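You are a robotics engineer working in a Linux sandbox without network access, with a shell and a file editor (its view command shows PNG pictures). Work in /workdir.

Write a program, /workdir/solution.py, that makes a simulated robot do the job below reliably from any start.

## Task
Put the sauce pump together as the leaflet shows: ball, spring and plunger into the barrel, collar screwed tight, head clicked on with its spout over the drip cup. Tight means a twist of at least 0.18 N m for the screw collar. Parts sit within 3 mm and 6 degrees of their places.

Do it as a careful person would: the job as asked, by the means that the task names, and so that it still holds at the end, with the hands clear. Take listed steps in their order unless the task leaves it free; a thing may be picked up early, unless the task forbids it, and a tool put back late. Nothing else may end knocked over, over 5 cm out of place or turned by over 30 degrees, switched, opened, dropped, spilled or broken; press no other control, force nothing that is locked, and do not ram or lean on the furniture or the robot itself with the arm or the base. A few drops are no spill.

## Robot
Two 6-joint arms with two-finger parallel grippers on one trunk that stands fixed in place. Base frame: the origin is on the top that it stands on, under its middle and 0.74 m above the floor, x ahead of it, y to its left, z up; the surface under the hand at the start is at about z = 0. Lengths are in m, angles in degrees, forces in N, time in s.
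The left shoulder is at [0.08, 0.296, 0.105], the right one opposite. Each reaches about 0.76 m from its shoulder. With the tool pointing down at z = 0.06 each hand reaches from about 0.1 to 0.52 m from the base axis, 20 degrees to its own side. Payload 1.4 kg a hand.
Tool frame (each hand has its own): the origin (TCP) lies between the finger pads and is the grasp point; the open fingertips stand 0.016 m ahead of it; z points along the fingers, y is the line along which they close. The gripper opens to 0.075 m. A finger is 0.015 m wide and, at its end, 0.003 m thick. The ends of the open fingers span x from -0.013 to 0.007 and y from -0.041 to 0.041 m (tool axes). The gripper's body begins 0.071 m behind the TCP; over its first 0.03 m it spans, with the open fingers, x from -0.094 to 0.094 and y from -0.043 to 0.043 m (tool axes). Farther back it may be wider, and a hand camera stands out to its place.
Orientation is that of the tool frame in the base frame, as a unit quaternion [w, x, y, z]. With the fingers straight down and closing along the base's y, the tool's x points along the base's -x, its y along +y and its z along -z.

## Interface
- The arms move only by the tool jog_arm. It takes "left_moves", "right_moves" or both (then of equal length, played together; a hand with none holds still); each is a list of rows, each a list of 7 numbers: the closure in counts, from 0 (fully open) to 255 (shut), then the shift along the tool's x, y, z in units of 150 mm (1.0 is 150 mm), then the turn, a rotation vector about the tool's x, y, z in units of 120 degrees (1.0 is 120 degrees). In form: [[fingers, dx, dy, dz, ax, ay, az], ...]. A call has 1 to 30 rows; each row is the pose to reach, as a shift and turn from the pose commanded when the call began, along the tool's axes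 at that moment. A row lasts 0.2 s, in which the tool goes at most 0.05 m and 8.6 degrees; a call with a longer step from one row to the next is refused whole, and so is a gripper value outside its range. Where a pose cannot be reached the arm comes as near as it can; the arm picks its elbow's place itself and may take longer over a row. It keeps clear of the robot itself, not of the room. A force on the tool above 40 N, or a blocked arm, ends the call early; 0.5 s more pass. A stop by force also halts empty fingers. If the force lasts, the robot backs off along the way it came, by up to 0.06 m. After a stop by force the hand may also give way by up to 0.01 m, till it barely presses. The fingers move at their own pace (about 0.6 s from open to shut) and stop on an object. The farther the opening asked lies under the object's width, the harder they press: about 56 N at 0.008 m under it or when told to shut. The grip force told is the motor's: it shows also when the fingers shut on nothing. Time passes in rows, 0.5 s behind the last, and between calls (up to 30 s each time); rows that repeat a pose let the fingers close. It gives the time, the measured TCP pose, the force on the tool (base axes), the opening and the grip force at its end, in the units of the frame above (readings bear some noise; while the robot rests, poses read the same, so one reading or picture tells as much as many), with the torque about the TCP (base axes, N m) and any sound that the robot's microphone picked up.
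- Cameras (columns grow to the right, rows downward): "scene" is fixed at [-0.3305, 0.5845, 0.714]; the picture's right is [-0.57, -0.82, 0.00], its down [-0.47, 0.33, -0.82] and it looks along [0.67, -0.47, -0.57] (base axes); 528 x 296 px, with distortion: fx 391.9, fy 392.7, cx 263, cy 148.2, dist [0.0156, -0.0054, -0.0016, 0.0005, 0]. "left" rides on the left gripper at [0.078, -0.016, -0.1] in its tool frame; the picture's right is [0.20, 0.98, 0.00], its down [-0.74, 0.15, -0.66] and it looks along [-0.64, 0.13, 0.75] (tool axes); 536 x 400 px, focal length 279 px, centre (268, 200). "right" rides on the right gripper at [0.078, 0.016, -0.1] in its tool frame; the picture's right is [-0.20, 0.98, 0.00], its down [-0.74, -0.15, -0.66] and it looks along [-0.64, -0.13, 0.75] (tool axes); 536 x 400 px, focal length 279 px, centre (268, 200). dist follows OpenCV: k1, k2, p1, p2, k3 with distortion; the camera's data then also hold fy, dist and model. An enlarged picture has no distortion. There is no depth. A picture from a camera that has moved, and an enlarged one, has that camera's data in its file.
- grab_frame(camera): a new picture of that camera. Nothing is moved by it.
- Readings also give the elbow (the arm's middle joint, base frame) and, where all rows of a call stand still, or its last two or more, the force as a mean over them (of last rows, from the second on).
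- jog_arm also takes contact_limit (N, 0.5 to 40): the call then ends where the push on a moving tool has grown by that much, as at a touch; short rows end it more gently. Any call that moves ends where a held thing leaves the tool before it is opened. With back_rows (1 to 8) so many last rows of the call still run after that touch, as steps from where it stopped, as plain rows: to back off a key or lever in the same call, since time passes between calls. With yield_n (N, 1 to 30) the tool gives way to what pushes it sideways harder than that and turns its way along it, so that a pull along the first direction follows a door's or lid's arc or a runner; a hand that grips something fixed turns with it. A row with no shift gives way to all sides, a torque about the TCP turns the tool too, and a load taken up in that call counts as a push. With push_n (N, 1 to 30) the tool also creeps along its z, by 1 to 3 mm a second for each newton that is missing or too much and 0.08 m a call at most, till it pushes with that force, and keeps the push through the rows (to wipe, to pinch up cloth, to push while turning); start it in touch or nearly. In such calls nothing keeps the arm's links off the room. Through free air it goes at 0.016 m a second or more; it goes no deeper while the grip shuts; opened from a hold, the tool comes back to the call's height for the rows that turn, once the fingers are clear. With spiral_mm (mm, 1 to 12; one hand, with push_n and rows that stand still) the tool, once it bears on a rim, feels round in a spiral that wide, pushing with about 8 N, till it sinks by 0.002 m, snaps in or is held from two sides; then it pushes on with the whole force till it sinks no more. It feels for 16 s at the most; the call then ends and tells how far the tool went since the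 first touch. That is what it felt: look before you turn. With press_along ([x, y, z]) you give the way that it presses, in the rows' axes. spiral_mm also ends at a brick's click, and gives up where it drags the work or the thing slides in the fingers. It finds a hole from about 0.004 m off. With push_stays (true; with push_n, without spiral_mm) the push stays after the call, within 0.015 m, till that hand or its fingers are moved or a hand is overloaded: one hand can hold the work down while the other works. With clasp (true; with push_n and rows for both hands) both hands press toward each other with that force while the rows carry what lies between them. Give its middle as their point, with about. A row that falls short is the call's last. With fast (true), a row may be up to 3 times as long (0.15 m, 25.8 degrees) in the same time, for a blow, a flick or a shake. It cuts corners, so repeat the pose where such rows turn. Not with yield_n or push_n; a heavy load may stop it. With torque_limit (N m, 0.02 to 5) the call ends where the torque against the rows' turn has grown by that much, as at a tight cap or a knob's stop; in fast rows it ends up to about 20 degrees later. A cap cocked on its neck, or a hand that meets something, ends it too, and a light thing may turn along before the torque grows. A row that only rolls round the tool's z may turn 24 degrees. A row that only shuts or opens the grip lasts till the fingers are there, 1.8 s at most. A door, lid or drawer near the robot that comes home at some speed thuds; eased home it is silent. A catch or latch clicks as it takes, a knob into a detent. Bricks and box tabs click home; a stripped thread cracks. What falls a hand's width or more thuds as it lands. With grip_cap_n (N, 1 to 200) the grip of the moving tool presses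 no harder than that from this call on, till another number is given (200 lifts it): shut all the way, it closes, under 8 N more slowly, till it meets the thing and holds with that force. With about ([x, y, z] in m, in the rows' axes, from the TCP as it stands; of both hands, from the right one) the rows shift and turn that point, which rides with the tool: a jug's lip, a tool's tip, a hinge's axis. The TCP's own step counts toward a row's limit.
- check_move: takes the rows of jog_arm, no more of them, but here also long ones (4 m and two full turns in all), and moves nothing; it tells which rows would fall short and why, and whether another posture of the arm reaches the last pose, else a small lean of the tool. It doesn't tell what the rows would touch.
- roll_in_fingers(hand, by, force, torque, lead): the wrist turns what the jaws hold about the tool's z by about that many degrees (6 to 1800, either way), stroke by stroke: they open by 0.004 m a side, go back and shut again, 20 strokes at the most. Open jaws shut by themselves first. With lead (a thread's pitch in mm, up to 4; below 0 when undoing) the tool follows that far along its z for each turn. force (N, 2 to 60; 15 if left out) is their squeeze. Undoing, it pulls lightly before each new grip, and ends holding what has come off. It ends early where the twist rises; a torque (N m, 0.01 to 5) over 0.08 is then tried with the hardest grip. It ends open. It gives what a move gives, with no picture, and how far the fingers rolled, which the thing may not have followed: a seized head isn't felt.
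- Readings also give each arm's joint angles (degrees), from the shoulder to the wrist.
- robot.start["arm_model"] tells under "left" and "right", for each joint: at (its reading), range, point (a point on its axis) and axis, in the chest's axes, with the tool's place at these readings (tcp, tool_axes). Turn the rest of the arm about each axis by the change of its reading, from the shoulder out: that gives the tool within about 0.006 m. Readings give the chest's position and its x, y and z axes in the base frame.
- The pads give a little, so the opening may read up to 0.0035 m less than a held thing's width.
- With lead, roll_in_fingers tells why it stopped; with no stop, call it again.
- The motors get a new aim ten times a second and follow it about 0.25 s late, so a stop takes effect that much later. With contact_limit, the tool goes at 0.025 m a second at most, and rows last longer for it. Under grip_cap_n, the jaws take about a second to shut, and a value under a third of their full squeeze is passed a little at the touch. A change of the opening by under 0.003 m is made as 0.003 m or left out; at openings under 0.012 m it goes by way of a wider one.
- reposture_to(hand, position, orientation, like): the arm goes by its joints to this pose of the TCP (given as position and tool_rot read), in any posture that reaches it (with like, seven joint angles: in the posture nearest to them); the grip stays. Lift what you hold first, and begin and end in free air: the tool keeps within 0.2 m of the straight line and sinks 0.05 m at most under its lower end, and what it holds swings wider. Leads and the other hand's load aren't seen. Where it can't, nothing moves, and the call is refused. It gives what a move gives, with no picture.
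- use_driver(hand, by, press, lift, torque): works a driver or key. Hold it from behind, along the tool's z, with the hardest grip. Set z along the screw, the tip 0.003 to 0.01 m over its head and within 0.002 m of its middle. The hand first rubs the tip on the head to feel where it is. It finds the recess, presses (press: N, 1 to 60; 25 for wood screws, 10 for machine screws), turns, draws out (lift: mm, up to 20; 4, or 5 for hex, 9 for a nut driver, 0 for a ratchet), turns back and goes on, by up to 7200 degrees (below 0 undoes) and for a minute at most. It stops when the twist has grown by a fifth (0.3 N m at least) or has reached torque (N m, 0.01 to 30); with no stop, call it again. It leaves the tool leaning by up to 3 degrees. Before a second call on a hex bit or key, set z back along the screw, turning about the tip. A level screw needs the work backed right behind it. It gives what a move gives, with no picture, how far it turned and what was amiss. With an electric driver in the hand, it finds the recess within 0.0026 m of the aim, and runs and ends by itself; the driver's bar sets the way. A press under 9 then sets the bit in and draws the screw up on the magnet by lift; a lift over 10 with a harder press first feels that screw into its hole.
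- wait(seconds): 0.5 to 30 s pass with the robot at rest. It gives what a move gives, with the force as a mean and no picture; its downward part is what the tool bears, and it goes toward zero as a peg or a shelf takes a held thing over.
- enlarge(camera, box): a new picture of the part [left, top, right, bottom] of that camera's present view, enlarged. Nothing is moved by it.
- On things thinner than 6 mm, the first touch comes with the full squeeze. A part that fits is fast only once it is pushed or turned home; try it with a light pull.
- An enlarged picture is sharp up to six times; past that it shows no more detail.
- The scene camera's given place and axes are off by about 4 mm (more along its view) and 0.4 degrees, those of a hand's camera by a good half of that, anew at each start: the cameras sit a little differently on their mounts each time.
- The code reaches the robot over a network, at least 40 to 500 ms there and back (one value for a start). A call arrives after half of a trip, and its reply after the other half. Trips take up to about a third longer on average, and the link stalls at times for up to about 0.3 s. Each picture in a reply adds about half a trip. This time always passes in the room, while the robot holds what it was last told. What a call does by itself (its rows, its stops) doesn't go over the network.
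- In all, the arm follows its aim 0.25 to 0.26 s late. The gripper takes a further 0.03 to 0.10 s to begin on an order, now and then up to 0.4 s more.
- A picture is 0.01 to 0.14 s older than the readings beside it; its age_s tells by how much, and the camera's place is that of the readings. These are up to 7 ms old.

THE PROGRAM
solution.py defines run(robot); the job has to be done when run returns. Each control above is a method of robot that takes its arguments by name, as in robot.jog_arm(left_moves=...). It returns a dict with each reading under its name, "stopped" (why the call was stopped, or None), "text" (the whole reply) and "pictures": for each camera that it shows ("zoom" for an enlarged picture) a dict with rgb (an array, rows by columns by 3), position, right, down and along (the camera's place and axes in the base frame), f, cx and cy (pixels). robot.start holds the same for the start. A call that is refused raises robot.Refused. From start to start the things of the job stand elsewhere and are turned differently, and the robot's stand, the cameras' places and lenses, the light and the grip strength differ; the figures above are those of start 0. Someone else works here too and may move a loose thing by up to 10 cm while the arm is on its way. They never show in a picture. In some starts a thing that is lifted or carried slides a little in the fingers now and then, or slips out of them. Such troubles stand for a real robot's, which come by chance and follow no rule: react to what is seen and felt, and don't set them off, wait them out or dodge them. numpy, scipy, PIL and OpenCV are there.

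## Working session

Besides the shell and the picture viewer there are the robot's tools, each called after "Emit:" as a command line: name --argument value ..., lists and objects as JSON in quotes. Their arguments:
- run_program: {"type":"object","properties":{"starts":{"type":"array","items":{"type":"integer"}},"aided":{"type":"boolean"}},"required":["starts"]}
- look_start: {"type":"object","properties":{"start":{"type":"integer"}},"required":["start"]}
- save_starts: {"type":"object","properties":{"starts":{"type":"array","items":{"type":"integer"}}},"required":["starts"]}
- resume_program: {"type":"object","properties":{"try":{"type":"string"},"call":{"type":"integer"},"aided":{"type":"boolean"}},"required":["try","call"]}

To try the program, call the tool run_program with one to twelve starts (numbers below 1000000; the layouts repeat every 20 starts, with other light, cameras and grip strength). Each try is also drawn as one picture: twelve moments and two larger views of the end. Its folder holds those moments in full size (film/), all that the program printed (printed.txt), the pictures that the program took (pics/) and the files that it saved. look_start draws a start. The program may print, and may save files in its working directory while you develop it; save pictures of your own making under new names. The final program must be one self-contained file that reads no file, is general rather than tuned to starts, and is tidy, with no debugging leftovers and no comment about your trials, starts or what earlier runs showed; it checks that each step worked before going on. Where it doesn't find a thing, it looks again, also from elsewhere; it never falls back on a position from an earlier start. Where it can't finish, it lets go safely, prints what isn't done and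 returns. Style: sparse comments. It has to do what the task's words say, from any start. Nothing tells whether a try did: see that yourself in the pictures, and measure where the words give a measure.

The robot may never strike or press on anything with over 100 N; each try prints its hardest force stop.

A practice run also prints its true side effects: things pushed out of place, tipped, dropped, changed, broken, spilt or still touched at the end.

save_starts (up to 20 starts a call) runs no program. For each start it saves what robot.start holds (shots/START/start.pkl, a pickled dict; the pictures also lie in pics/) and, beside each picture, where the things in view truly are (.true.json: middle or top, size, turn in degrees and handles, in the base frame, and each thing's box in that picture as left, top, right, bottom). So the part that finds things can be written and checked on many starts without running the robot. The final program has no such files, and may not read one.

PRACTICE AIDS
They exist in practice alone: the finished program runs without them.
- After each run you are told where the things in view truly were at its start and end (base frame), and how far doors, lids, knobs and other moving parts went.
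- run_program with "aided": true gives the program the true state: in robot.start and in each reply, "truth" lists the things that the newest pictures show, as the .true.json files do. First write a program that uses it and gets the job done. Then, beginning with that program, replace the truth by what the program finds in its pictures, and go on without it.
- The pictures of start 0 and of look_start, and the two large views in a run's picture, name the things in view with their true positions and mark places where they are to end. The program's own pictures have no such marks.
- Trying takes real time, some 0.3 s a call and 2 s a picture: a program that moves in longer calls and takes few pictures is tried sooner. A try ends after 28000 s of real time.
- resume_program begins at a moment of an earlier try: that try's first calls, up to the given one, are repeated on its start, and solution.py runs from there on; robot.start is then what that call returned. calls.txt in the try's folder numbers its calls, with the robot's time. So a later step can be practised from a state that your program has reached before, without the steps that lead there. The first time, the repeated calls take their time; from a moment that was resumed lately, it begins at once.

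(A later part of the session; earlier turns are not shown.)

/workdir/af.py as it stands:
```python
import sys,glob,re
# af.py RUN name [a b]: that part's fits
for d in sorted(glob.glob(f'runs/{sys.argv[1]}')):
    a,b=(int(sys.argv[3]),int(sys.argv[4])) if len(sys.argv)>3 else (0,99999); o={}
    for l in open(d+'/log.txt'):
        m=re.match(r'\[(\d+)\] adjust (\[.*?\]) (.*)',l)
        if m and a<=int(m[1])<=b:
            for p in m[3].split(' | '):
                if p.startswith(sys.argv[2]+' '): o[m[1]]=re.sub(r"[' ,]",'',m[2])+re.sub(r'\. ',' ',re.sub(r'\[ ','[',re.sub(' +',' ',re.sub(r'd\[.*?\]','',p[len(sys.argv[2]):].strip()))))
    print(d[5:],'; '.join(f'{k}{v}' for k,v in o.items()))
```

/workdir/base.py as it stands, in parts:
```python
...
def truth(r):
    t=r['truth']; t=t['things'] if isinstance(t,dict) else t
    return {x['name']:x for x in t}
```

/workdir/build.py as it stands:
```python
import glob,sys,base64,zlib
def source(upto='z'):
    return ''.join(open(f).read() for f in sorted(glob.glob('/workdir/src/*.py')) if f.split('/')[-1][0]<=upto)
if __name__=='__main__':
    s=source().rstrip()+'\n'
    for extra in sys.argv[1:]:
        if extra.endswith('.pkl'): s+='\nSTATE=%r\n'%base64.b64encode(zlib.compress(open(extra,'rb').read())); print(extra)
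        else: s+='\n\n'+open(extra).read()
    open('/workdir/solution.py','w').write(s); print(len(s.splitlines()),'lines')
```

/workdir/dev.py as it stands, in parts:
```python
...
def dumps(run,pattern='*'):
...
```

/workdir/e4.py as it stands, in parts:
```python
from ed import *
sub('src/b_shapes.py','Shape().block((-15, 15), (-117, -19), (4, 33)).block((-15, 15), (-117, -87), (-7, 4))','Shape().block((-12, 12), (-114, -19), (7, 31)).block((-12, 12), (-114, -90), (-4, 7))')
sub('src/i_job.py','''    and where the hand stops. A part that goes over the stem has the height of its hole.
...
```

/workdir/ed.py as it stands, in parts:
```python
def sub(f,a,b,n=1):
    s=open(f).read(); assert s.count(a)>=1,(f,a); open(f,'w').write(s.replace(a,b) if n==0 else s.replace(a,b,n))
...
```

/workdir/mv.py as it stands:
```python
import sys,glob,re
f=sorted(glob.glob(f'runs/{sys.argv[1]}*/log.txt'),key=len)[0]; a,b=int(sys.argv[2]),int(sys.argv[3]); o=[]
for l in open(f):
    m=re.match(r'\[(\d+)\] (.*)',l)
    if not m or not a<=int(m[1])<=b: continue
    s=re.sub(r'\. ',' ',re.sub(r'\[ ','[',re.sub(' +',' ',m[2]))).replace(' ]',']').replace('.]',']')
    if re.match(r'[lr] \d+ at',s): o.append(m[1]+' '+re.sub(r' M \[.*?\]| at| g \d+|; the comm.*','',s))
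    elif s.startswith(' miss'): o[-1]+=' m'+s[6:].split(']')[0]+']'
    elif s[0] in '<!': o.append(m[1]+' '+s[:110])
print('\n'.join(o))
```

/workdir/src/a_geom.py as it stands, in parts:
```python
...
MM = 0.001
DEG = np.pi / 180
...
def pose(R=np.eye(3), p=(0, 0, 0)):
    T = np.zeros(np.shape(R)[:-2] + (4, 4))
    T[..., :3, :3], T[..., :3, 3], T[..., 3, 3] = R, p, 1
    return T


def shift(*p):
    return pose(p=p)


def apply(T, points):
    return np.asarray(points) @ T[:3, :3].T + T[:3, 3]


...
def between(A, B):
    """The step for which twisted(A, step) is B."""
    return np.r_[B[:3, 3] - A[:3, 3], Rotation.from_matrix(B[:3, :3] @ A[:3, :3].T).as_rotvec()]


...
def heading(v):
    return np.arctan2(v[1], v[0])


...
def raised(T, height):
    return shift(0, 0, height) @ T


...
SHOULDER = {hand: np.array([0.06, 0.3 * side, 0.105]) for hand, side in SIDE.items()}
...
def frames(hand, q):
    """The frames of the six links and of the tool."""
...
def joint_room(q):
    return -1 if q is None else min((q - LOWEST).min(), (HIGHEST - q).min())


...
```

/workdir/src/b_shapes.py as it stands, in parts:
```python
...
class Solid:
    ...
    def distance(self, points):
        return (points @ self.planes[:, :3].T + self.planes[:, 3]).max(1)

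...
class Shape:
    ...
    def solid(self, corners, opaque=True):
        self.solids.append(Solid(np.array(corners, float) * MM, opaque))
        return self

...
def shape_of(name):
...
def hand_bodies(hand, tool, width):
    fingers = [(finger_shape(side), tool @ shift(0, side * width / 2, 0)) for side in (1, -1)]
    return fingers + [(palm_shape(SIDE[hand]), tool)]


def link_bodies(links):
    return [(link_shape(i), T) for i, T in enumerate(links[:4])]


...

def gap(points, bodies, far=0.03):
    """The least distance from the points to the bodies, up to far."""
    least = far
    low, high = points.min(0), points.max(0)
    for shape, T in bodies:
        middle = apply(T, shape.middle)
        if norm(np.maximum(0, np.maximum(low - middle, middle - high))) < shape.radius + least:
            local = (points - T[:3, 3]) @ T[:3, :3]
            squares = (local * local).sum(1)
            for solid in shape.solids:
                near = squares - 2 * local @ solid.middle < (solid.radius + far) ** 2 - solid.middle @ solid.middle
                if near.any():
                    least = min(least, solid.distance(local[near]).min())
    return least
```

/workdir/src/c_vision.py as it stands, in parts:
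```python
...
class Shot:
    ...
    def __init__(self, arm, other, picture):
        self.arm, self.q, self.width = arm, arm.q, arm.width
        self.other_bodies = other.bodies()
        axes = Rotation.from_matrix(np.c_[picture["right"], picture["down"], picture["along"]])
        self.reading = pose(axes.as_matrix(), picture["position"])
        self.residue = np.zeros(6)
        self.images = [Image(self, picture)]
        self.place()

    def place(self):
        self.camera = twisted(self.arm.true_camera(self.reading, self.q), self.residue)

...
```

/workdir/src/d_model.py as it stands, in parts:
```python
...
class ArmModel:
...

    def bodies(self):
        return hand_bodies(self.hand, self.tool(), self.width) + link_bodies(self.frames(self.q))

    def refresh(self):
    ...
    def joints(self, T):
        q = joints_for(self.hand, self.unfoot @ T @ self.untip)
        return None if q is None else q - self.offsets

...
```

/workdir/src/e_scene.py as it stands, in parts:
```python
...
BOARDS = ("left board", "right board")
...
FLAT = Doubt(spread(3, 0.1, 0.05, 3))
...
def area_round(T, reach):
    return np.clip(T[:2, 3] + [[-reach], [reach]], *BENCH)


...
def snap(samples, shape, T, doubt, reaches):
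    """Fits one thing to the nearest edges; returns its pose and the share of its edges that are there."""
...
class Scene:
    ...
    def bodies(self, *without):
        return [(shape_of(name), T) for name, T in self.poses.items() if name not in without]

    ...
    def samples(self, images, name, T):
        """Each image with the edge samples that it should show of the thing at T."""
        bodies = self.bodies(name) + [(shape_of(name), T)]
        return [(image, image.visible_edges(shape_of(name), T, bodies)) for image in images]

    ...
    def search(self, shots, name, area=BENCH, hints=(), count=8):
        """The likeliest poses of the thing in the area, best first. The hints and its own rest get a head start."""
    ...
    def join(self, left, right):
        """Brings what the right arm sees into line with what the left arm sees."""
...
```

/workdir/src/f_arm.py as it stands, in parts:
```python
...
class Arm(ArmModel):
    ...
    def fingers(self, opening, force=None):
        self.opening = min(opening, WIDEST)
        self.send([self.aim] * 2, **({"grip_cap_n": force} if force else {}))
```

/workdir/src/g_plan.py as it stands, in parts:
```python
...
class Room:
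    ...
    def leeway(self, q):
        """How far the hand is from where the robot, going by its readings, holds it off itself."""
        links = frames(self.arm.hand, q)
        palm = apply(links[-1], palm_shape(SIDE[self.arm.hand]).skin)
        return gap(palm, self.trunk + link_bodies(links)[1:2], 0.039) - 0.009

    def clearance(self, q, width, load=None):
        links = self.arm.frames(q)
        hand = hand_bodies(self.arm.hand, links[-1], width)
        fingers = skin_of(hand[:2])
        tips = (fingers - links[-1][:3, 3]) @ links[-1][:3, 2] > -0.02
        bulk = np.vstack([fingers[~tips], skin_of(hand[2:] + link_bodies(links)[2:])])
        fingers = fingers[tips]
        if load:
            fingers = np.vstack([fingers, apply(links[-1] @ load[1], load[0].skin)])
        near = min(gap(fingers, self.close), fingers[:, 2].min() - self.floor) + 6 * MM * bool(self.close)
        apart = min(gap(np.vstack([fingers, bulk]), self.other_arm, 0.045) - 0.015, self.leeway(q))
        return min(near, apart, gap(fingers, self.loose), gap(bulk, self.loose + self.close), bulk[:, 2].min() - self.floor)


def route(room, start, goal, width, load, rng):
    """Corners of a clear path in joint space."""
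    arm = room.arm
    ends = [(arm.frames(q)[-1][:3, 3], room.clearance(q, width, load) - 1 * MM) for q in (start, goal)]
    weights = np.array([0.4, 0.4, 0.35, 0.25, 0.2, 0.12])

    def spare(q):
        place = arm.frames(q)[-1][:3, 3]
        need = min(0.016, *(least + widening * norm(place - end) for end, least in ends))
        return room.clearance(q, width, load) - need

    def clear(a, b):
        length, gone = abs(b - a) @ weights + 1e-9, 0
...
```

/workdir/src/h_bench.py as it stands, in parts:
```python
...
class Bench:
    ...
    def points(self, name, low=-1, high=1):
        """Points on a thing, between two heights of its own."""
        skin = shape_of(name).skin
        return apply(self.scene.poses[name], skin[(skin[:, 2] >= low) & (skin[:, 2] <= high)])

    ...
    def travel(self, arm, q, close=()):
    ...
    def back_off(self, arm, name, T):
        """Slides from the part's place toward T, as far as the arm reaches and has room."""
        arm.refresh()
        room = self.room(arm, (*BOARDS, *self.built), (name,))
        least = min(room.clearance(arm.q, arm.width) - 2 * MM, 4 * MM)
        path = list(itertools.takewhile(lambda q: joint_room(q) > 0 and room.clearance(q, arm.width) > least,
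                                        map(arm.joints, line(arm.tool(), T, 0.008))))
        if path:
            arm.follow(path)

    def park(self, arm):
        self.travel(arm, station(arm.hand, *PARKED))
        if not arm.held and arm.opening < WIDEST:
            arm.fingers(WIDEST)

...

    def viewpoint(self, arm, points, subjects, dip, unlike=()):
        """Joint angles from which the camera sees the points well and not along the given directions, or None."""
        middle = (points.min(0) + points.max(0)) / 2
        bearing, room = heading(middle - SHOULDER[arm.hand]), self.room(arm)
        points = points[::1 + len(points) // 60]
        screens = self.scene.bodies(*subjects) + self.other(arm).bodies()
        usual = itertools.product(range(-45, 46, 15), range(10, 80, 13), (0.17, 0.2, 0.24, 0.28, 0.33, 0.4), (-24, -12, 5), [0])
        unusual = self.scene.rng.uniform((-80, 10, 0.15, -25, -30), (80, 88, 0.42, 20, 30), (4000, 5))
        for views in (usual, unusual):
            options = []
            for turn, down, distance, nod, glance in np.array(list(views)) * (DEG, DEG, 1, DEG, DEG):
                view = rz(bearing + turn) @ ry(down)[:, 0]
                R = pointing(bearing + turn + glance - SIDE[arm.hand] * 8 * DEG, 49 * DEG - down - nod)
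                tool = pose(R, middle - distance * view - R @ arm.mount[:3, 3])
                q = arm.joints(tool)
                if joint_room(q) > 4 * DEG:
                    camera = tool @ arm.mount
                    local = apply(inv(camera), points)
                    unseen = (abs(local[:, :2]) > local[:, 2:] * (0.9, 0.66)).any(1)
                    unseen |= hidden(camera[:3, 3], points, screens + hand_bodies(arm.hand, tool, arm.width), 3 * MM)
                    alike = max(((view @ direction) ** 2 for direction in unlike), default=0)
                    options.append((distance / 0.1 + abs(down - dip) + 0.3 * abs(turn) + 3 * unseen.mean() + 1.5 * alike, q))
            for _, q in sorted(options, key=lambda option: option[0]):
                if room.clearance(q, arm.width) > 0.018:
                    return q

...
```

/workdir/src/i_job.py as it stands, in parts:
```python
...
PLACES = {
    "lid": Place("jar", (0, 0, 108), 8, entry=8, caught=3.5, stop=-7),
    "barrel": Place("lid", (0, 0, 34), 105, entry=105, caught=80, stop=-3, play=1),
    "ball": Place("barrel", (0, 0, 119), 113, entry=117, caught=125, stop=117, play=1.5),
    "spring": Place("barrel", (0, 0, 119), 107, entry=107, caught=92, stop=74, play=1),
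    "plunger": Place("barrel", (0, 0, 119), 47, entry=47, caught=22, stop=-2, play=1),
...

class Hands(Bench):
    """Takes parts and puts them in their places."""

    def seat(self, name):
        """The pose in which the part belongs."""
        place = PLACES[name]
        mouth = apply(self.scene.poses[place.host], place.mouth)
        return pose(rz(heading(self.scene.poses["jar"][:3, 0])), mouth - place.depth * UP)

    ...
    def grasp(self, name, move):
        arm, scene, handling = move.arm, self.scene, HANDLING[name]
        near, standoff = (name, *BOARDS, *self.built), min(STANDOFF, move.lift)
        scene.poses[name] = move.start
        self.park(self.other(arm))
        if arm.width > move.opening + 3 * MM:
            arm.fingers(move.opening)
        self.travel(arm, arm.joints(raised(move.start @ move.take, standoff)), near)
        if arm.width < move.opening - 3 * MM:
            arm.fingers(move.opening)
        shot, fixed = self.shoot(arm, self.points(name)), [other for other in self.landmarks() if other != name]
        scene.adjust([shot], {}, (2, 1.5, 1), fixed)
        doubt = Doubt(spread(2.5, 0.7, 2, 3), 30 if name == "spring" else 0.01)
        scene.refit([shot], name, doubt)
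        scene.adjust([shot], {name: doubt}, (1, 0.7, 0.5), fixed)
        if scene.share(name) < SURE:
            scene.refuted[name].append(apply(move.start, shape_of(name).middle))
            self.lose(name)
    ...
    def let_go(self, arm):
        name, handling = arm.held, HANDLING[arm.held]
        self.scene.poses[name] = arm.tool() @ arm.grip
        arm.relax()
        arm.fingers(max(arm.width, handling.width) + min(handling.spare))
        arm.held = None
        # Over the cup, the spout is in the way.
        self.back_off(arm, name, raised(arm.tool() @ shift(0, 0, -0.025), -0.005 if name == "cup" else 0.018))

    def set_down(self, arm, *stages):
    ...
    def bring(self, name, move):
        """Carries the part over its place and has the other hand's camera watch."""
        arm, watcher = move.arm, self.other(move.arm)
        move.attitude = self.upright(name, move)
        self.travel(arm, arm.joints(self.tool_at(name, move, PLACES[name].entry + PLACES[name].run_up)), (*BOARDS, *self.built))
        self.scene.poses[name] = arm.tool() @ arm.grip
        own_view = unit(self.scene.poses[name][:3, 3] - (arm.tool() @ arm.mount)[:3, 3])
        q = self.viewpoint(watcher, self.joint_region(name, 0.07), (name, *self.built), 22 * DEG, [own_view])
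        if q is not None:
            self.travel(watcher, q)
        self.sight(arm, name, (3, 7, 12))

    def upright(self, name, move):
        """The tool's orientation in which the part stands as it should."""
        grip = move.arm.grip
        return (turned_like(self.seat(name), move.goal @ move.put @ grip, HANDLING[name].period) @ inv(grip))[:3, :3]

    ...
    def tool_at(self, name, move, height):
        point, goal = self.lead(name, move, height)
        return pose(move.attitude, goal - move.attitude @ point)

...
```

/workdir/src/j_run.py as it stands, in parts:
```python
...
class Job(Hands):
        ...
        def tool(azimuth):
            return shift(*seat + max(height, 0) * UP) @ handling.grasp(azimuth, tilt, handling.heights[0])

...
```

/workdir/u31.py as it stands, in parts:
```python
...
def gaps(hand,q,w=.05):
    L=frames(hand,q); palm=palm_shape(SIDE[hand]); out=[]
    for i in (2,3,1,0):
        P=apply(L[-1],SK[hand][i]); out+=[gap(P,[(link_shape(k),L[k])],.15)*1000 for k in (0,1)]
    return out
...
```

View /workdir/v/a.png

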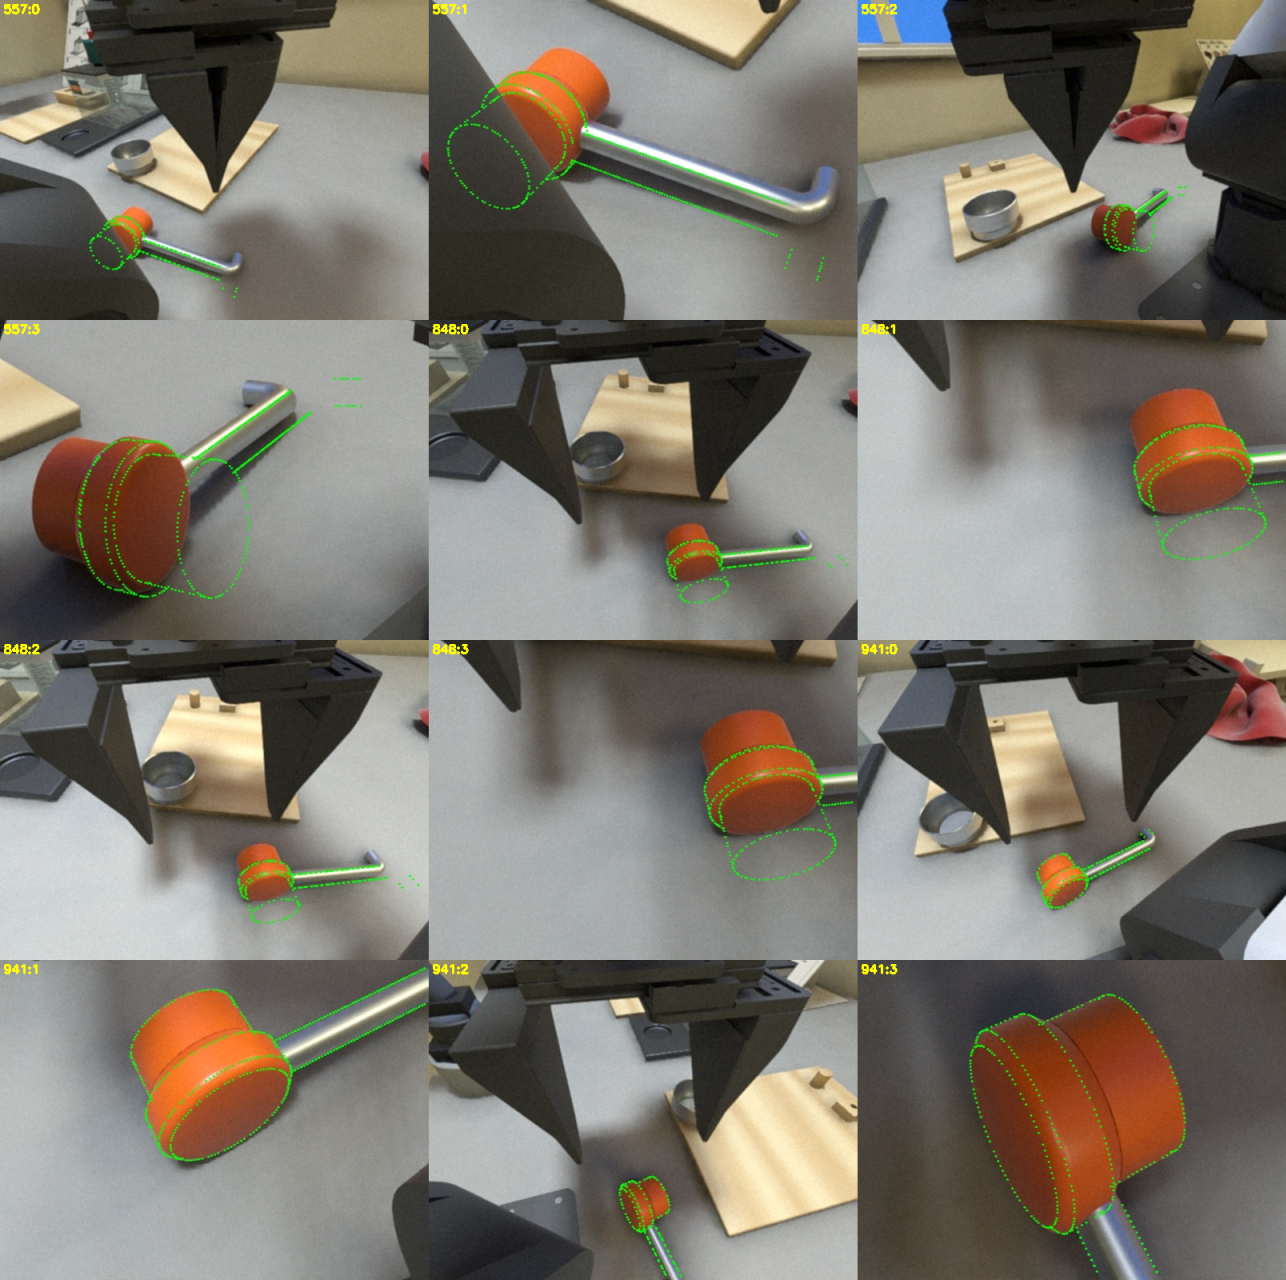

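```bash
cd /workdir && for s in 25 18 39 34 22 29; do python3 st.py 024_start$s | cut -c1-900; done; python3 af.py '024_start*' ball | cut -c1-600;  python3 af.py '024_start*' spring | cut -c1-700
```

```text
024_start25 46:+barrel~3 53:+spring~4 59:+ball~2 =survey| 71:Gl20 L-0.4 C1/0/0/0 =lid| 130:Gl80 L0.1 C1/-0/1/0 =barrel| 193:Gr20 L117.4 ♪thud C1/-0/0/0 =ball| 235:Gr26 L73.5 C1/0/0/0 =spring| 286:Gl32 L-1.0 C1/-1/0/0 =plunger| 337:Gr38 L9.8 C0/9/0/0 383:screw C1/0/0/0 =collar| 484:Gr32 L5.8 C1/-0/1/0 =ring| 535:Gr5 536:set_down 561:Gl45 L9.3 ♪snap C0/-1/0/0 =head| 609:Gl38 L-0.2 C2/-0/1/0 =cup| C0/-0/0/0 =head| C1/0/1/0 =cup| 

024_start18 45:+barrel~3 51:+spring~2 59:+ball~2 =survey| 70:Gl12 L-0.1 C2/1/0/0 =lid| 113:Gl38 L2.2 C0/-0/0/0 =barrel| 176:Gl20 L118.4 ♪thud C0/-0/0/0 =ball| 217:Gl90 L74.6 C1/-2/0/0 =spring| 267:Gl32 L0.1 C0/-1/0/0 =plunger| 318:Gl32 L9.7 C1/10/0/0 364:screw C1/0/0/0 =collar| 457:Gl32 L6.7 C1/-0/1/0 =ring| 509:Gl32 L9.1 ♪snap C0/-0/1/0 =head| 557:Gr45 L-0.3 C1/0/1/0 =cup| C1/-0/0/0 =head| C0/-0/1/0 =cup| 

024_start39 46:+barrel~2 54:+spring~2 61:+ball~5 =survey| 73:Gl5 L-0.3 C0/0/0/0 =lid| 117:Gl32 L1.7 C1/-0/0/0 =barrel| 181:Gr20 L117.6 ♪thud C2/-1/0/0 =ball| 224:Gr26 L73.5 C0/-0/0/0 =spring| 276:Gl26 L-0.2 C0/-1/0/0 =plunger| 327:Gr38 L9.8 C1/9/0/0 374:screw C0/0/0/0 =collar| 474:Gr32 L4.8 C0/-0/1/0 =ring| 525:Gl26 L8.9 ♪snap C0/-0/0/1 =head| 575:Gl45 L-0.1 C2/-0/1/0 =cup| C0/-1/1/1 =head| C1/-0/1/0 =cup| 

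024_start34 46:-barrel~86 52:+barrel~3 59:+spring~2 65:+ball~1 =survey| 77:Gl12 L0.7 C1/0/0/0 =lid| 120:Gl32 L1.8 C0/-0/0/0 =barrel| 184:Gr20 L116.8 ♪thud C0/-0/0/0 =ball| 235:Gr98 L73.4 C1/0/0/0 =spring| 288:Gl32 L-0.3 C1/-1/0/0 =plunger| 339:Gr38 L9.5 C0/9/0/0 385:screw C1/0/0/0 =collar| 480:Gr32 L5.3 C0/-0/1/0 =ring| 531:Gr5 532:set_down 556:Gl32 L9.4 ♪snap C0/-1/0/0 =head| 603:Gl38 L5.7 656:wiggle cup L5.8 L4.8 702:wiggle cup L1.6 C1/0/1/0 =cup| C0/-0/1/0 =head| C1/0/2/0 =cup| 

024_start22 46:+barrel~2 53:+spring~2 59:+ball~2 =survey| 71:Gl12 L0.1 C0/0/0/0 =lid| 114:Gl32 L1.6 C1/-0/0/0 =barrel| 177:Gl32 L117.6 ♪thud C0/-0/0/0 =ball| 219:Gr32 L73.9 C0/0/0/0 =spring| 272:Gl32 L-0.4 C1/-1/0/0 =plunger| 323:Gl38 L10.3 C1/9/0/0 369:screw C1/0/0/0 =collar| 461:Gl32 L5.2 C0/-0/1/0 =ring| 512:Gr38 L9.6 ♪snap C0/-1/0/1 =head| 553!the cup is not where it was 553:find cup 563:+cup~3 573:Gr45 L-0.4 C1/0/1/0 =cup| C0/-1/0/0 =head| C1/0/1/0 =cup| 

024_start29 46:+barrel~3 53:+spring~3 59:+ball~2 =survey| 71:Gl12 L0.3 C1/0/0/0 =lid| 114:Gl32 L1.7 C0/-0/0/0 =barrel| 177:Gl26 L117.7 ♪thud C0/0/0/0 =ball| 228:Gr26 L73.5 C1/0/0/0 =spring| 280:Gl32 L0.0 C0/-1/0/0 =plunger| 331:Gl32 L9.6 C1/9/0/0 377:screw C1/1/0/0 =collar| 463!the ring is not where it was 463:find ring 473:+ring~3 483:Gr32 L6.1 C1/-0/1/0 =ring| 529!the head is not where it was 529:find head 542:+head~3 555:Gl45 L8.8 ♪snap C0/-1/1/0 =head| 603:Gl52 L-0.7 C1/-0/1/0 =cup| C1/-1/0/0 =head| C1/0/0/0 =cup| 

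024_start18 59[rl]s0.76/200 err[-0.1 -0.6 1.8] tilt 0.1/0; 169[l]s0.81/100 err[0.7 -0.1 1.8] tilt 0.1/0; 183[lr]s0.75/75 err[1.7 -0.2 1 ] tilt 0.9/2; 192[lr]s0.80/69 err[1.5 -0.2 0.5] tilt 0.8/2; 206[ll]s0.73/200 err[1.1 0.3 0.8] tilt 2.9/47
024_start20 59[rr]s0.79/200 err[1.6 1.8 0.9] tilt 0.1/0; 170[r]s0.76/100 err[1.6 1.6 0.9] tilt 0.1/0; 184[rl]s0.78/49 err[0.5 1.2 2.7] tilt 3.5/1; 193[rl]s0.71/50 err[-0.3 1.7 3.5] tilt 0.3/4; 208[lr]s0.42/200 err[-23.1 1.9 3.6] tilt 1.2/128; 216[lr]s0.42/200 err[-23.3 -0.7 3.5] tilt 1.2/128; 224[lr]s0.29/200 err[-21.4 -2.3 -1.3] tilt 2.0/128; 240[lr]s0.67/37 err[-17.3 20.2 84.5] tilt 0.6/128; 248[lr]s0.49/153 err[-17.2 -30.5 91.5] tilt 2.5/128; 256[lr]s0.48/109 err[36 56.8 72.9] tilt 10.8/128; 301[rr]s0.32/200 err[107.9 -189.1 -14.2] tilt 0.6/128; 307[rr]s0.75/30 err[142.9 -270.7 -35.9] tilt 
024_start22 59[rr]s0.78/200 err[1.4 1.4 -0.4] tilt 0.0/0; 170[l]s0.92/100 err[1.2 -1 -0.3] tilt 1.7/0; 184[lr]s0.83/114 err[0.8 1.4 1 ] tilt 4.4/1; 193[lr]s0.87/102 err[0.3 0.8 1 ] tilt 0.3/3; 208[lr]s0.69/200 err[0.8 0.2 0.5] tilt 0.0/90
024_start23 59[rr]s0.74/200 err[1.8 0.3 -1.1] tilt 0.1/0; 171[r]s0.70/100 err[1.8 1.5 -1.1] tilt 0.1/0; 219[rr]s0.62/43 err[96.9 -78.3 -5.6] tilt 5.4/81; 223[r]s0.27/100 err[96.8 -79.4 -5.5] tilt 5.4/81; 235[rr]s0.61/200 err[123.9 -56.5 -17 ] tilt 0.3/81; 245[rr]s0.32/200 err[99.7 -170.1 7.2] tilt 0.1/81; 251[rr]s0.73/200 err[125.2 -27 -20.6] tilt 6.7/81; 264[rl]s0.67/40 err[63.8 46.3 97.1] tilt 4.5/81; 271[rr]s0.59/100 err[125.8 -15.9 -15.5] tilt 0.8/81; 278[ll]s0.50/157 err[215 101.9 -6 ] tilt 2.7/81; 326[rr]s0.71/51 err[151.2 -256.4 -19.9] tilt 3.4/81
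024_start25 59[rr]s0.74/200 err[0.3 1.1 1.3] tilt 0.0/0; 186[r]s0.74/100 err[-0.4 0.9 1.2] tilt 0.0/0; 200[rl]s0.89/44 err[-1 0.9 0.7] tilt 0.5/7; 209[rl]s0.73/40 err[-0.9 1.2 0.8] tilt 0.1/7; 224[lr]s0.76/200 err[-0.5 0.2 0.9] tilt 0.0/141
024_start28 59[rr]s0.75/200 err[1.4 0.7 -0.6] tilt 0.1/0
024_start29 59[rr]s0.80/200 err[2.2 0.4 0.2] tilt 0.1/0; 170[l]s0.84/100 err[2.5 -0.8 0.3] tilt 0.1/0; 184[lr]s0.69/89 err[4.6 -1.9 -0.9] tilt 4.2/0; 193[lr]s0.89/73 err[1.3 -0.5 0.6] tilt 3.1/4; 202[lr]s0.79/73 err[1.1 -0.1 1 ] tilt 0.1/8; 217[lr]s0.72/200 err[0.9 0.1 0.7] tilt 0.0/19
024_start34 65[rr]s0.75/200 err[-0.1 0.4 1.3] tilt 0.1/0; 177[r]s0.74/100 err[-0.8 0.3 1.3] tilt 0.1/0; 191[rl]s0.80/44 err[1 2.2 0.3] tilt 5.9/3; 200[rl]s0.81/48 err[-1 2 1.2] tilt 1.3/7; 209[rl]s0.88/46 err[-0.1 2.2 0.6] tilt 0.1/8; 224[lr]s0.72/200 err[0.2 1.2 0.7] tilt 0.0/4
024_start39 61[rr]s0.76/200 err[0.1 4 2.3] tilt 0.1/0; 174[r]s0.78/100 err[-0.8 1.9 3.7] tilt 1.9/0; 188[rl]s0.72/54 err[-2.1 -1.6 3.3] tilt 0.7/2; 197[rl]s0.60/72 err[0.1 0.4 1.6] tilt 0.3/2; 213[lr]s0.58/200 err[2.4 2 0.4] tilt 0.0/95
024_start51 59[rr]s0.74/200 err[6.3 1.2 0.7] tilt 0.0/0; 173[r]s0.70/100 err[5.1 -0.1 0.5] tilt 0.0/0; 187[rl]s0.75/64 err[3 -1.1 1.2] tilt 0.4/3; 196[rl]s0.69/64 err[2.9 -0.8 0.9] tilt 0.0/3; 211[lr]s0.70/200 err[3.1 -0.2 0.5] tilt 0.0/24
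024_start18 51[ll]s0.68/2989 err[0.3 -1.8 1.3] tilt 90.7/90; 210[l]s0.72/1641 err[1.6 -0.1 1.1] tilt 90.3/90; 225[lr]s0.81/2378 err[1.3 0.1 1.5] tilt 0.4/0; 234[lr]s0.83/2383 err[1.3 0.1 1 ] tilt 0.4/1; 257[ll]s0.57/2565 err[1.5 0.3 -0.4] tilt 0.1/0
024_start20 53[rr]s0.79/2983 err[0.8 3.6 0.2] tilt 90.2/90
024_start22 53[rr]s0.70/3261 err[-0.1 2.1 1.3] tilt 0.1/0; 212[r]s0.75/1655 err[-0.7 0.1 1.1] tilt 1.0/0; 226[rl]s0.81/2115 err[1.5 0 1 ] tilt 1.2/2; 235[rl]s0.81/2139 err[1.3 0.7 2 ] tilt 0.5/1; 260[lr]s0.52/2516 err[0.4 0.1 0.4] tilt 0.2/0
024_start23 53[rr]s0.73/2939 err[-0.1 0.7 1 ] tilt 90.1/90
024_start25 53[rr]s0.76/3271 err[-1.8 2.4 2.1] tilt 0.9/0; 228[r]s0.76/1623 err[-1.1 0.7 1.9] tilt 1.1/0; 242[rl]s0.84/2106 err[-1 0.8 1.9] tilt 1.3/1; 251[rl]s0.84/2114 err[-0.3 1 1.5] tilt 0.6/1; 274[lr]s0.61/2443 err[-0.3 1 0.7] tilt 0.2/0
024_start28 53[rr]s0.74/3047 err[0.4 0.9 1.1] tilt 0.6/0
024_start29 53[rr]s0.74/3271 err[1.3 0.7 2.3] tilt 0.3/0; 221[r]s0.76/1642 err[0.8 -0.8 2 ] tilt 1.1/0; 235[rl]s0.81/2109 err[2.2 -1.2 1.1] tilt 0.9/1; 244[rl]s0.82/2160 err[1.7 -1 0.6] tilt 0.4/0; 268[lr]s0.53/2501 err[0.8 -0.1 0.8] tilt 0.3/0
024_start34 59[rr]s0.75/2981 err[-0.4 2 1.1] tilt 90.6/90; 228[r]s0.73/1672 err[-0.7 1.6 1.1] tilt 90.4/90; 243[rl]s0.78/2396 err[-0.4 1.9 0.3] tilt 0.7/1; 252[rl]s0.80/2338 err[-1.2 1.7 0.5] tilt 0.2/0; 276[lr]s0.61/2521 err[-1.3 0.3 0.8] tilt 0.1/0
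024_start39 54[rl]s0.69/3055 err[-1.5 1.1 -0.2] tilt 0.2/0; 217[r]s0.76/1625 err[1.5 2.5 -0.5] tilt 0.8/0; 232[rl]s0.80/2128 err[1.8 1.2 -0 ] tilt 0.1/0; 241[rl]s0.79/2151 err[1.4 1.3 1.2] tilt 0.3/0; 264[lr]s0.51/2588 err[1.2 -0.2 0.6] tilt 0.2/0
024_start51 53[rr]s0.71/3268 err[5.3 0.9 2 ] tilt 0.3/0; 215[r]s0.76/1647 err[3.6 -1.1 0.9] tilt 1.3/0; 229[rl]s0.82/2163 err[4.1 -0.8 1.6] tilt 0.9/1; 238[rl]s0.81/2167 err[3.9 -0.9 1.9] tilt 0.3/0; 261[lr]s0.50/2489 err[3.4 -0.5 -1.1] tilt 0.2/0
```

```bash
cd /workdir && python3 mv.py 024_start34 604 716 | cut -c1-100 | grep -v "^6[12][0-9] l 1 .*m\[" | head -75; python3 af.py 024_start34 cup;  python3 af.py 024_start34 jar 600 720
```

```text
604 l 12 [214.7 -98.3 72.7] F [0.9 -1.3 -0.5] w 49.3 
608 l 93 [347.9 64.6 52.9] F [-0.8 1.2 -0.3] w 49.3 
609 r 11 [291.9 -60.2 106.5] F [0.2 -0.1 1] w 75.1 
614 l 2 [344.9 61.9 50.7] F [-0.6 0.4 0.5] w 49.3 
615 l 2 [345.2 61.5 43.5] F [-0.4 0 1] w 49.3 
627 l 3 [344.1 60.4 47.7] F [-0.2 0.5 -0.9] w 49.3 
628 l 1 [345.2 61.6 45.1] F [-2.3 0.9 -1.1] w 49.3 
630 l 1 [346 61.8 45] F [2.8 -0.8 -0.2] w 49.3  m[-0.5 0.2 -2.9]
631 l 1 [345.5 61.8 42.4] F [2.1 -0.1 -0.1] w 49.3  m[0 0.2 -1.7]
636 l 1 [344.9 62.2 41.4] F [0.4 -0.2 0] w 49.3  m[0.1 -0.2 -1.8]
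637 l 1 [345.7 61.7 40.8] F [0.6 0.6 -0.1] w 49.3  m[-0.8 0.3 -2.4]
638 l 1 [345.9 61.7 40.1] F [0.9 -0.3 1.9] w 49.3  m[-1 0.3 -2.6]
639 l 1 [346.9 61.1 39.5] F [-0.2 0.7 1.1] w 49.3  m[-2.1 1 -2.6]
640 l 3 [345.3 62.3 49.6] F [-2.3 0.3 -1.1] w 49.3 
641 l 1 [346 62.3 46] F [-3 1.6 -0.4] w 49.3 
642 l 1 [346.1 61.6 45.7] F [-0.3 -0.1 -0.7] w 49.3  m[-1.1 0.4 -1.9]
643 l 1 [344.7 62 42.5] F [-0.3 -0.5 0.6] w 49.3  m[0.5 -0.1 -0.3]
644 l 1 [345.2 61.9 40.7] F [1.2 -0.2 -0.1] w 49.3  m[-0 -0 0]
649 l 1 [344.8 61.7 40] F [0.7 0.1 0.1] w 49.3  m[-0.1 -0 -0.3]
650 l 1 [345.6 61.3 39.1] F [3.1 0.2 2.4] w 49.3  m[-1 0.4 -0.6]
651 l 1 [346.3 60.8 38.7] F [2.6 0.5 2.2] w 49.3  m[-1.8 1 -1.1]
652 l 1 [346.5 60.9 37.9] F [1.8 0.3 3] w 49.3  m[-1.9 1.1 -1]
653 l 1 [346.5 60.1 37.2] F [4.9 0.1 3.8] w 49.3  m[-1.8 2.1 -2.1]
654 l 1 [346.8 60 35.9] F [5 -0.1 5.9] w 49.3  m[-2.2 2.3 -3.4]
655 l 1 [347.1 59.7 35.9] F [6 0.6 6.8] w 49.3  m[-2.5 2.5 -5.8]
656 l 1 [347.2 59.5 35.7] F [6.4 0.8 7.9] w 49.3  m[-2.6 2.7 -8.2]
656 < lower cup ('5.7', 'cup[0.346, 0.058, 0.027]y-16.0t2')
657 l 17 [346.8 60.8 35.6] F [3.2 0.9 4.1] w 49.3 
658 l 1 [346.8 60.8 35.6] F [3.7 0.6 4.4] w 49.3  m[-2.3 1.4 -4.3]
659 l 1 [347.3 60.4 35.6] F [6.5 0.2 6.7] w 49.3  m[-2.8 1.8 -6.9]
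660 l 1 [347.4 60.3 35.8] F [7.9 1.4 7.2] w 49.3  m[-2.9 1.9 -9.6]
660 < lower cup ('5.8', 'cup[0.347, 0.058, 0.027]y-16.0t2')
661 l 2 [347.7 60.5 36.4] F [-2.6 1.1 -1.3] w 49.3 
662 l 3 [343.7 61.1 50.1] F [-1.7 0.9 -0.7] w 49.3 
663 l 2 [345.4 62.8 44.2] F [0.5 -0.7 0.7] w 49.3 
664 l 1 [344.8 61.9 42.8] F [0.6 -0.8 0.2] w 49.3  m[-0.2 -0.1 0.3]
665 l 1 [345 61.9 41.8] F [-0.3 0.5 0.9] w 49.3  m[-0.4 -0.1 -0.2]
666 l 1 [345.1 61.4 41.3] F [0.1 0 0.6] w 49.3  m[-0.6 0.4 -1.2]
671 l 1 [345.1 61.9 40] F [0.5 1.6 2.3] w 49.3  m[-0.2 -0.3 -1.4]
672 l 1 [345.8 61.4 39.4] F [-1.1 0.8 1] w 49.3  m[-1 0.3 -2]
673 l 1 [346.7 60.6 38.5] F [2.6 -0.4 2.5] w 49.3  m[-2 1.1 -2]
674 l 1 [346.3 60.6 38.2] F [1.1 0.5 3.4] w 49.3  m[-1.6 1.1 -2.4]
675 l 3 [345.4 62.6 47.3] F [-0.3 -0.3 -1.3] w 49.3 
676 l 1 [346.2 61.7 44.2] F [2.2 -1 0.1] w 49.3 
677 l 1 [343.7 61.4 42] F [0 0.6 -0.8] w 49.3  m[1.2 0.4 0.6]
678 l 1 [344.6 62.1 42.4] F [1 -0.5 0.7] w 49.3  m[0.3 -0.3 -1.3]
679 l 1 [344.3 61.1 42.3] F [-0.2 1.3 0.1] w 49.3  m[0.6 0.8 -2.6]
684 l 1 [344.9 61.1 42.1] F [0 0.2 -0.3] w 49.3  m[-0.2 0.6 -3.2]
685 l 1 [345.2 61 41.5] F [0.5 -0.5 -0.1] w 49.3  m[-0.4 0.7 -3.8]
686 l 1 [345.6 61.2 39.3] F [-3.5 -0.2 -0.4] w 49.3  m[-0.7 0.6 -2.6]
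687 l 1 [346.3 60.6 39] F [1.2 -0.6 0.4] w 49.3  m[-1.5 1.2 -2.9]
688 l 2 [343.1 60.6 48.9] F [-0.5 -0.4 -0.7] w 49.3 
689 l 1 [346.1 61.4 46.4] F [0.6 -0.5 1.3] w 49.3 
690 l 1 [344.2 62.3 42.4] F [-1 1.4 0.6] w 49.3  m[0.9 -0.8 0.6]
691 l 1 [344.3 61.7 41.9] F [-0.8 -0.2 0.6] w 49.3  m[0.8 -0.1 -0.5]
692 l 1 [345.5 61 40.4] F [-0.9 0.6 1.2] w 49.3  m[-0.5 0.6 -0.4]
697 l 1 [344.8 61.8 38.1] F [-0.6 0.3 0] w 49.3  m[0.3 0.1 0.4]
698 l 1 [345.2 61.9 36.9] F [-1.6 0.7 -0.1] w 49.3  m[-0.1 -0.1 0.5]
699 l 1 [345.5 61.5 35.6] F [0.8 -0.3 1.5] w 49.3  m[-0.5 0.3 -1.5]
700 l 1 [346 61.6 35.5] F [4 0 3.4] w 49.3  m[-0.9 0.2 -4]
701 l 1 [345.5 61.1 35] F [4.5 0.2 5.6] w 49.3  m[-0.4 0.8 -6]
702 l 1 [345.1 60.6 34.5] F [3.4 0.4 4.8] w 49.3  m[0 1.4 -8]
702 < lower cup ('4.8', 'cup[0.344, 0.059, 0.026]y-17.0t0')
703 l 17 [345.2 61.4 32.1] F [4.6 -1.2 3.1] w 49.3 
704 l 1 [345.1 61.4 32] F [3.2 -0.7 2.7] w 49.3  m[0.2 0.7 -2]
705 l 1 [345.3 61.2 31.8] F [4.6 -0.5 5.2] w 49.3  m[-0.1 0.9 -4.3]
706 l 1 [345.4 61.2 31.7] F [6.9 0.5 5.6] w 49.3  m[-0.3 0.9 -6.8]
707 l 1 [345.4 60.8 31.2] F [7.5 0.3 6.5] w 49.3  m[-0.3 1.3 -8.6]
707 < lower cup ('1.6', 'cup[0.344, 0.06, 0.023]y-15.0t1')
708 l 2 [345 61.2 31.9] F [1.6 0.1 0.7] w 49.3 
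709 l 2 [351.2 59.5 33.6] F [2.7 0.9 1] w 64.3 
710 l 3 [357.9 72.3 46.2] F [-1.7 0.1 -0.3] w 64.3 
714 < check cup (array([1 , 0.2, 1.1, 0]), 'cup[0.343, 0.06, 0.021]y-16.0t0')
715 r 11 [247.8 -325.3 199.8] F [0.1 0.2 -1.4] w 75.1 
716 l 19 [276.7 73.7 275.8] F [-0.3 0.3 -0.1] w 64.3 
024_start34 40[lllllllllrrrrrrrrr]s0.70/251 err[-1 0.8 -0.5] tilt 2.3/0; 596[l]s0.77/288 err[-1.6 -0.6 -0.4] tilt 1.1/0; 613[lr]s0.89/419 err[-1.5 -2.7 0.6] tilt 1.3/2; 622[lr]s0.85/425 err[-0.7 -3.2 0.4] tilt 0.6/0; 635[lr]s0.84/423 err[-1.4 -3 0.6] tilt 0.3/1; 648[lr]s0.83/420 err[-1.9 -2.6 1 ] tilt 0.2/1; 670[lr]s0.84/422 err[-1.8 -3.2 0.7] tilt 0.7/1; 683[lr]s0.82/429 err[-1.6 -3 0.6] tilt 0.5/1; 696[lr]s0.84/425 err[-2 -3.4 1 ] tilt 0.3/1; 714[lr]s0.74/565 err[-0.5 -1.9 0.6] tilt 1.1/0; 723[lr]s0.00/0 err[-0.5 -1.9 0.6] tilt 1.1/0; 731[lr]s0.76/512 err[-0.1 -1.1 0.6] tilt 1.5/0
024_start34 613[lr]s0.74/831 err[-0.5 -1.5 0.8] tilt 0.1/0; 622[lr]s0.80/656 err[-0.5 -2 0.8] tilt 0.1/0; 635[lr]s0.82/657 err[-0.4 -2 0.8] tilt 0.1/0; 648[lr]s0.83/631 err[-0.4 -1.9 0.9] tilt 0.1/0; 670[lr]s0.82/640 err[-0.3 -2 0.9] tilt 0.1/0; 683[lr]s0.81/670 err[-0.4 -2 0.9] tilt 0.1/0; 696[lr]s0.81/653 err[-0.4 -2.1 0.9] tilt 0.2/0; 714[lr]s0.80/572 err[-0.1 -1.7 0.9] tilt 0.2/0
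```

```bash
cd /workdir && cat ed.py && mkdir -p bak/r024 && cp src/*.py bak/r024/ && python3 - <<'E'
from ed import *
sub('b_shapes','''def gap(points, bodies, far=0.03):
    """The least distance from the points to the bodies, up to far."""
    least = far
    low, high = points.min(0), points.max(0)
    for shape, T in bodies:
        middle = apply(T, shape.middle)
        if norm(np.maximum(0, np.maximum(low - middle, middle - high))) < shape.radius + least:''','''def gaps(points, bodies, far=0.03):
    """The least distance from the points to each of the bodies, up to far."""
    least = np.full(len(bodies), far)
    low, high = points.min(0), points.max(0)
    for i, (shape, T) in enumerate(bodies):
        middle = apply(T, shape.middle)
        if norm(np.maximum(0, np.maximum(low - middle, middle - high))) < shape.radius + far:''')
sub('b_shapes','''                    least = min(least, solid.distance(local[near]).min())
    return least
''','''                    least[i] = min(least[i], solid.distance(local[near]).min())
    return least


def gap(points, bodies, far=0.03):
    return gaps(points, bodies, far).min(initial=far)
''')
sub('g_plan','''    def clearance(self, q, width, load=None):
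        links''','''    def margins(self, q, width, load=None):
        """The room toward each thing, the table and the robot itself."""
        links''')
sub('g_plan','''        near = min(gap(fingers, self.close), fingers[:, 2].min() - self.floor) + 6 * MM * bool(self.close)
        apart = min(gap(np.vstack([fingers, bulk]), self.other_arm, 0.045) - 0.015, self.leeway(q))
        return min(near, apart, gap(fingers, self.loose), gap(bulk, self.loose + self.close), bulk[:, 2].min() - self.floor)
''','''        near = np.r_[gaps(fingers, self.close), fingers[:, 2].min() - self.floor] + 6 * MM * bool(self.close)
        apart = gap(np.vstack([fingers, bulk]), self.other_arm, 0.045) - 0.015, self.leeway(q)
        return np.r_[near, apart, gaps(fingers, self.loose), gaps(bulk, self.loose + self.close), bulk[:, 2].min() - self.floor]

    def clearance(self, q, width, load=None):
        return self.margins(q, width, load).min()
''')
sub('g_plan','''    ends = [(arm.frames(q)[-1][:3, 3], room.clearance(q, width, load) - 1 * MM) for q in (start, goal)]
''','''    ends = [(arm.frames(q)[-1][:3, 3], room.margins(q, width, load)) for q in (start, goal)]
    ends = [(end, np.minimum(margins, max(margins.min(), 4 * MM)) - 1 * MM) for end, margins in ends]
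''')
sub('g_plan','''        need = min(0.016, *(least + widening * norm(place - end) for end, least in ends))
        return room.clearance(q, width, load) - need
''','''        need = np.min([least + widening * norm(place - end) for end, least in ends], 0)
        return (room.margins(q, width, load) - np.minimum(need, 0.016)).min()
''')
sub('d_model','''    def bodies(self):
        return hand_bodies(self.hand, self.tool(), self.width) + link_bodies(self.frames(self.q))
''','''    def bodies(self, q=None):
        """The hand and the links, as they stand or at other joint angles."""
        links = self.frames(self.q if q is None else q)
        return hand_bodies(self.hand, self.tool() if q is None else links[-1], self.width) + link_bodies(links)
''')
sub('c_vision','''        self.other_bodies = other.bodies()
''','''        self.other_bodies = other.bodies() + link_bodies(arm.frames(arm.q))[:2]
''')
sub('h_bench','''        room = self.room(arm, (*BOARDS, *self.built), (name,))
        least = min(room.clearance(arm.q, arm.width) - 2 * MM, 4 * MM)
        path = list(itertools.takewhile(lambda q: joint_room(q) > 0 and room.clearance(q, arm.width) > least,
''','''        room = self.room(arm, (*BOARDS, *self.built), (name,), alone=True)
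        least = np.minimum(room.margins(arm.q, arm.width) - 2 * MM, 4 * MM)
        path = list(itertools.takewhile(lambda q: joint_room(q) > 0 and all(room.margins(q, arm.width) > least),
''')
sub('h_bench','''    def viewpoint(self, arm, points, subjects, dip, unlike=()):
        """Joint angles from which the camera sees the points well and not along the given directions, or None."""
        middle = (points.min(0) + points.max(0)) / 2
        bearing, room = heading(middle - SHOULDER[arm.hand]), self.room(arm)
''','''    def viewpoint(self, arm, points, subjects, dip, unlike=(), sweep=()):
        """Joint angles from which the camera sees the points well and not along the given directions, or None.

        The sweep holds the bodies of the other arm on its coming way.
        """
        middle = (points.min(0) + points.max(0)) / 2
        bearing, room = heading(middle - SHOULDER[arm.hand]), self.room(arm)
        room.other_arm += sweep
''')
sub('h_bench','''screens + hand_bodies(arm.hand, tool, arm.width), 3 * MM)''','''screens + arm.bodies(q)[:5], 3 * MM)''')
sub('i_job','''        if arm.width > move.opening + 3 * MM:
            arm.fingers(move.opening)
        self.travel''','''        if arm.width > move.opening + 3 * MM:
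            if self.room(arm).clearance(arm.q, move.opening) < 4 * MM:
                self.park(arm)
            arm.fingers(move.opening)
        self.travel''')
sub('i_job','''        # Over the cup, the spout is in the way.
        self.back_off(arm, name, raised(arm.tool() @ shift(0, 0, -0.025), -0.005 if name == "cup" else 0.018))
''','''        self.back_off(arm, name, retreat(name, arm.tool()))
''')
sub('i_job','''class Hands(Bench):''','''def retreat(name, tool):
    """Where the hand goes after letting go. Over the cup, the spout is in the way."""
    return raised(tool @ shift(0, 0, -0.025), -0.005 if name == "cup" else 0.018)


class Hands(Bench):''')
sub('i_job','''        arm, watcher = move.arm, self.other(move.arm)
        move.attitude = self.upright(name, move)
        self.travel(arm, arm.joints(self.tool_at(name, move, PLACES[name].entry + PLACES[name].run_up)), (*BOARDS, *self.built))
''','''        arm, watcher, place = move.arm, self.other(move.arm), PLACES[name]
        move.attitude = self.upright(name, move)
        self.travel(arm, arm.joints(self.tool_at(name, move, place.entry + place.run_up)), (*BOARDS, *self.built))
        way = [self.tool_at(name, move, height) for height in np.linspace(place.entry, place.stop, 3)]
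        sweep = [body for q in map(arm.joints, way + [retreat(name, way[-1])]) if q is not None for body in arm.bodies(q)]
''')
sub('i_job','''22 * DEG, [own_view])''','''22 * DEG, [own_view], sweep)''')
E
cat > u40.py <<'E'
from dev import *
# jar moved test on lid dumps
rng=np.random.default_rng(1)
for run in sys.argv[1:]:
    for k,D in enumerate(dumps(run,'*_lid')):
        if len(D.shots)<2 or k>2 or norm(D.scene.poses['lid'][:2,3]-D.scene.poses['jar'][:2,3])>0.01: continue
        sc=D.scene; T0=sc.poses['jar']; out=[]
        for trial in range(3):
            a=rng.choice([0,np.pi/2,np.pi,-np.pi/2])+rng.normal()*.15; d=rng.uniform(.02,.1) if trial else 0
            T=T0@shift(d*np.cos(a),d*np.sin(a),0); sc.poses['jar']=T; t=time.process_time()
            images=D.images; shape=shape_of('jar')
            T,own=snap(sc.samples(images,'jar',T),shape,T,FLAT,(2,1.5,1,.7))
            P=sc.search(D.shots,'jar',area_round(pose(p=apply(T,shape.middle)),.12),[T],3)[0]
            P,other=snap(sc.samples(images,'jar',P),shape,P,FLAT,(2,1.5,1,.7))
            out.append(f"d{d*1000:.0f}: {own:.2f}/{other:.2f} moved{norm(between(T,P)[:3])*1000:.0f} err{norm(apply(P,shape.middle)-D.truth['jar']['centre'])*1000:.0f}")
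        print(D.file[:22],' | '.join(out),'%.1fs'%(time.process_time()-t),flush=True); sc.poses['jar']=T0
        if 'start28' not in run: break
E
timeout 560 python3 u40.py 024_start28 024_start2{0,2,3,5,9} 024_start{18,34,39,51}
```

```text
def sub(f,a,b,n=1):
    s=open(f).read(); assert s.count(a)>=1,(f,a); open(f,'w').write(s.replace(a,b) if n==0 else s.replace(a,b,n))
def cut(f,a,b,new):
    s=open(f).read(); i=s.index(a); j=s.index(b,i+1) if b else len(s); open(f,'w').write(s[:i]+new+s[j:])
024_start28/refit0077_ d0: 0.60/0.52 moved2 err45 | d96: 0.18/0.41 moved113 err19 | d86: 0.18/0.40 moved77 err19 0.5s
024_start28/refit0086_ d0: 0.45/0.57 moved3 err43 | d80: 0.35/0.62 moved91 err42 | d46: 0.43/0.62 moved59 err41 0.5s
024_start20/refit0078_ d0: 0.86/0.85 moved0 err3 | d31: 0.58/0.58 moved0 err29 | d41: 0.26/0.50 moved38 err70 0.5s
024_start22/refit0078_ d0: 0.76/0.76 moved0 err2 | d98: 0.16/0.42 moved99 err81 | d78: 0.16/0.42 moved54 err81 0.4s
024_start23/refit0077_ d0: 0.80/0.80 moved0 err1 | d98: 0.20/0.44 moved109 err46 | d70: 0.14/0.44 moved39 err81 0.5s
024_start25/refit0079_ d0: 0.79/0.79 moved0 err2 | d23: 0.42/0.79 moved23 err2 | d57: 0.27/0.79 moved57 err2 0.6s
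024_start29/refit0078_ d0: 0.73/0.72 moved0 err2 | d67: 0.19/0.72 moved67 err2 | d61: 0.15/0.67 moved58 err0 0.4s
024_start18/refit0077_ d0: 0.77/0.78 moved0 err1 | d86: 0.40/0.77 moved86 err1 | d83: 0.16/0.77 moved83 err1 0.5s
024_start34/refit0084_ d0: 0.82/0.82 moved0 err2 | d27: 0.46/0.82 moved26 err2 | d90: 0.41/0.82 moved89 err2 0.5s
024_start39/refit0081_ d0: 0.83/0.83 moved0 err2 | d72: 0.33/0.83 moved69 err2 | d87: 0.27/0.83 moved87 err2 0.5s
024_start51/refit0078_ d0: 0.74/0.74 moved0 err4 | d84: 0.20/0.74 moved84 err4 | d59: 0.42/0.74 moved58 err4 0.5sTraceback (most recent call last):
  File "<stdin>", line 2, in <module>
  File "/workdir/ed.py", line 2, in sub
    s=open(f).read(); assert s.count(a)>=1,(f,a); open(f,'w').write(s.replace(a,b) if n==0 else s.replace(a,b,n))
      ~~~~^^^
FileNotFoundError: [Errno 2] No such file or directory: 'b_shapes'
```

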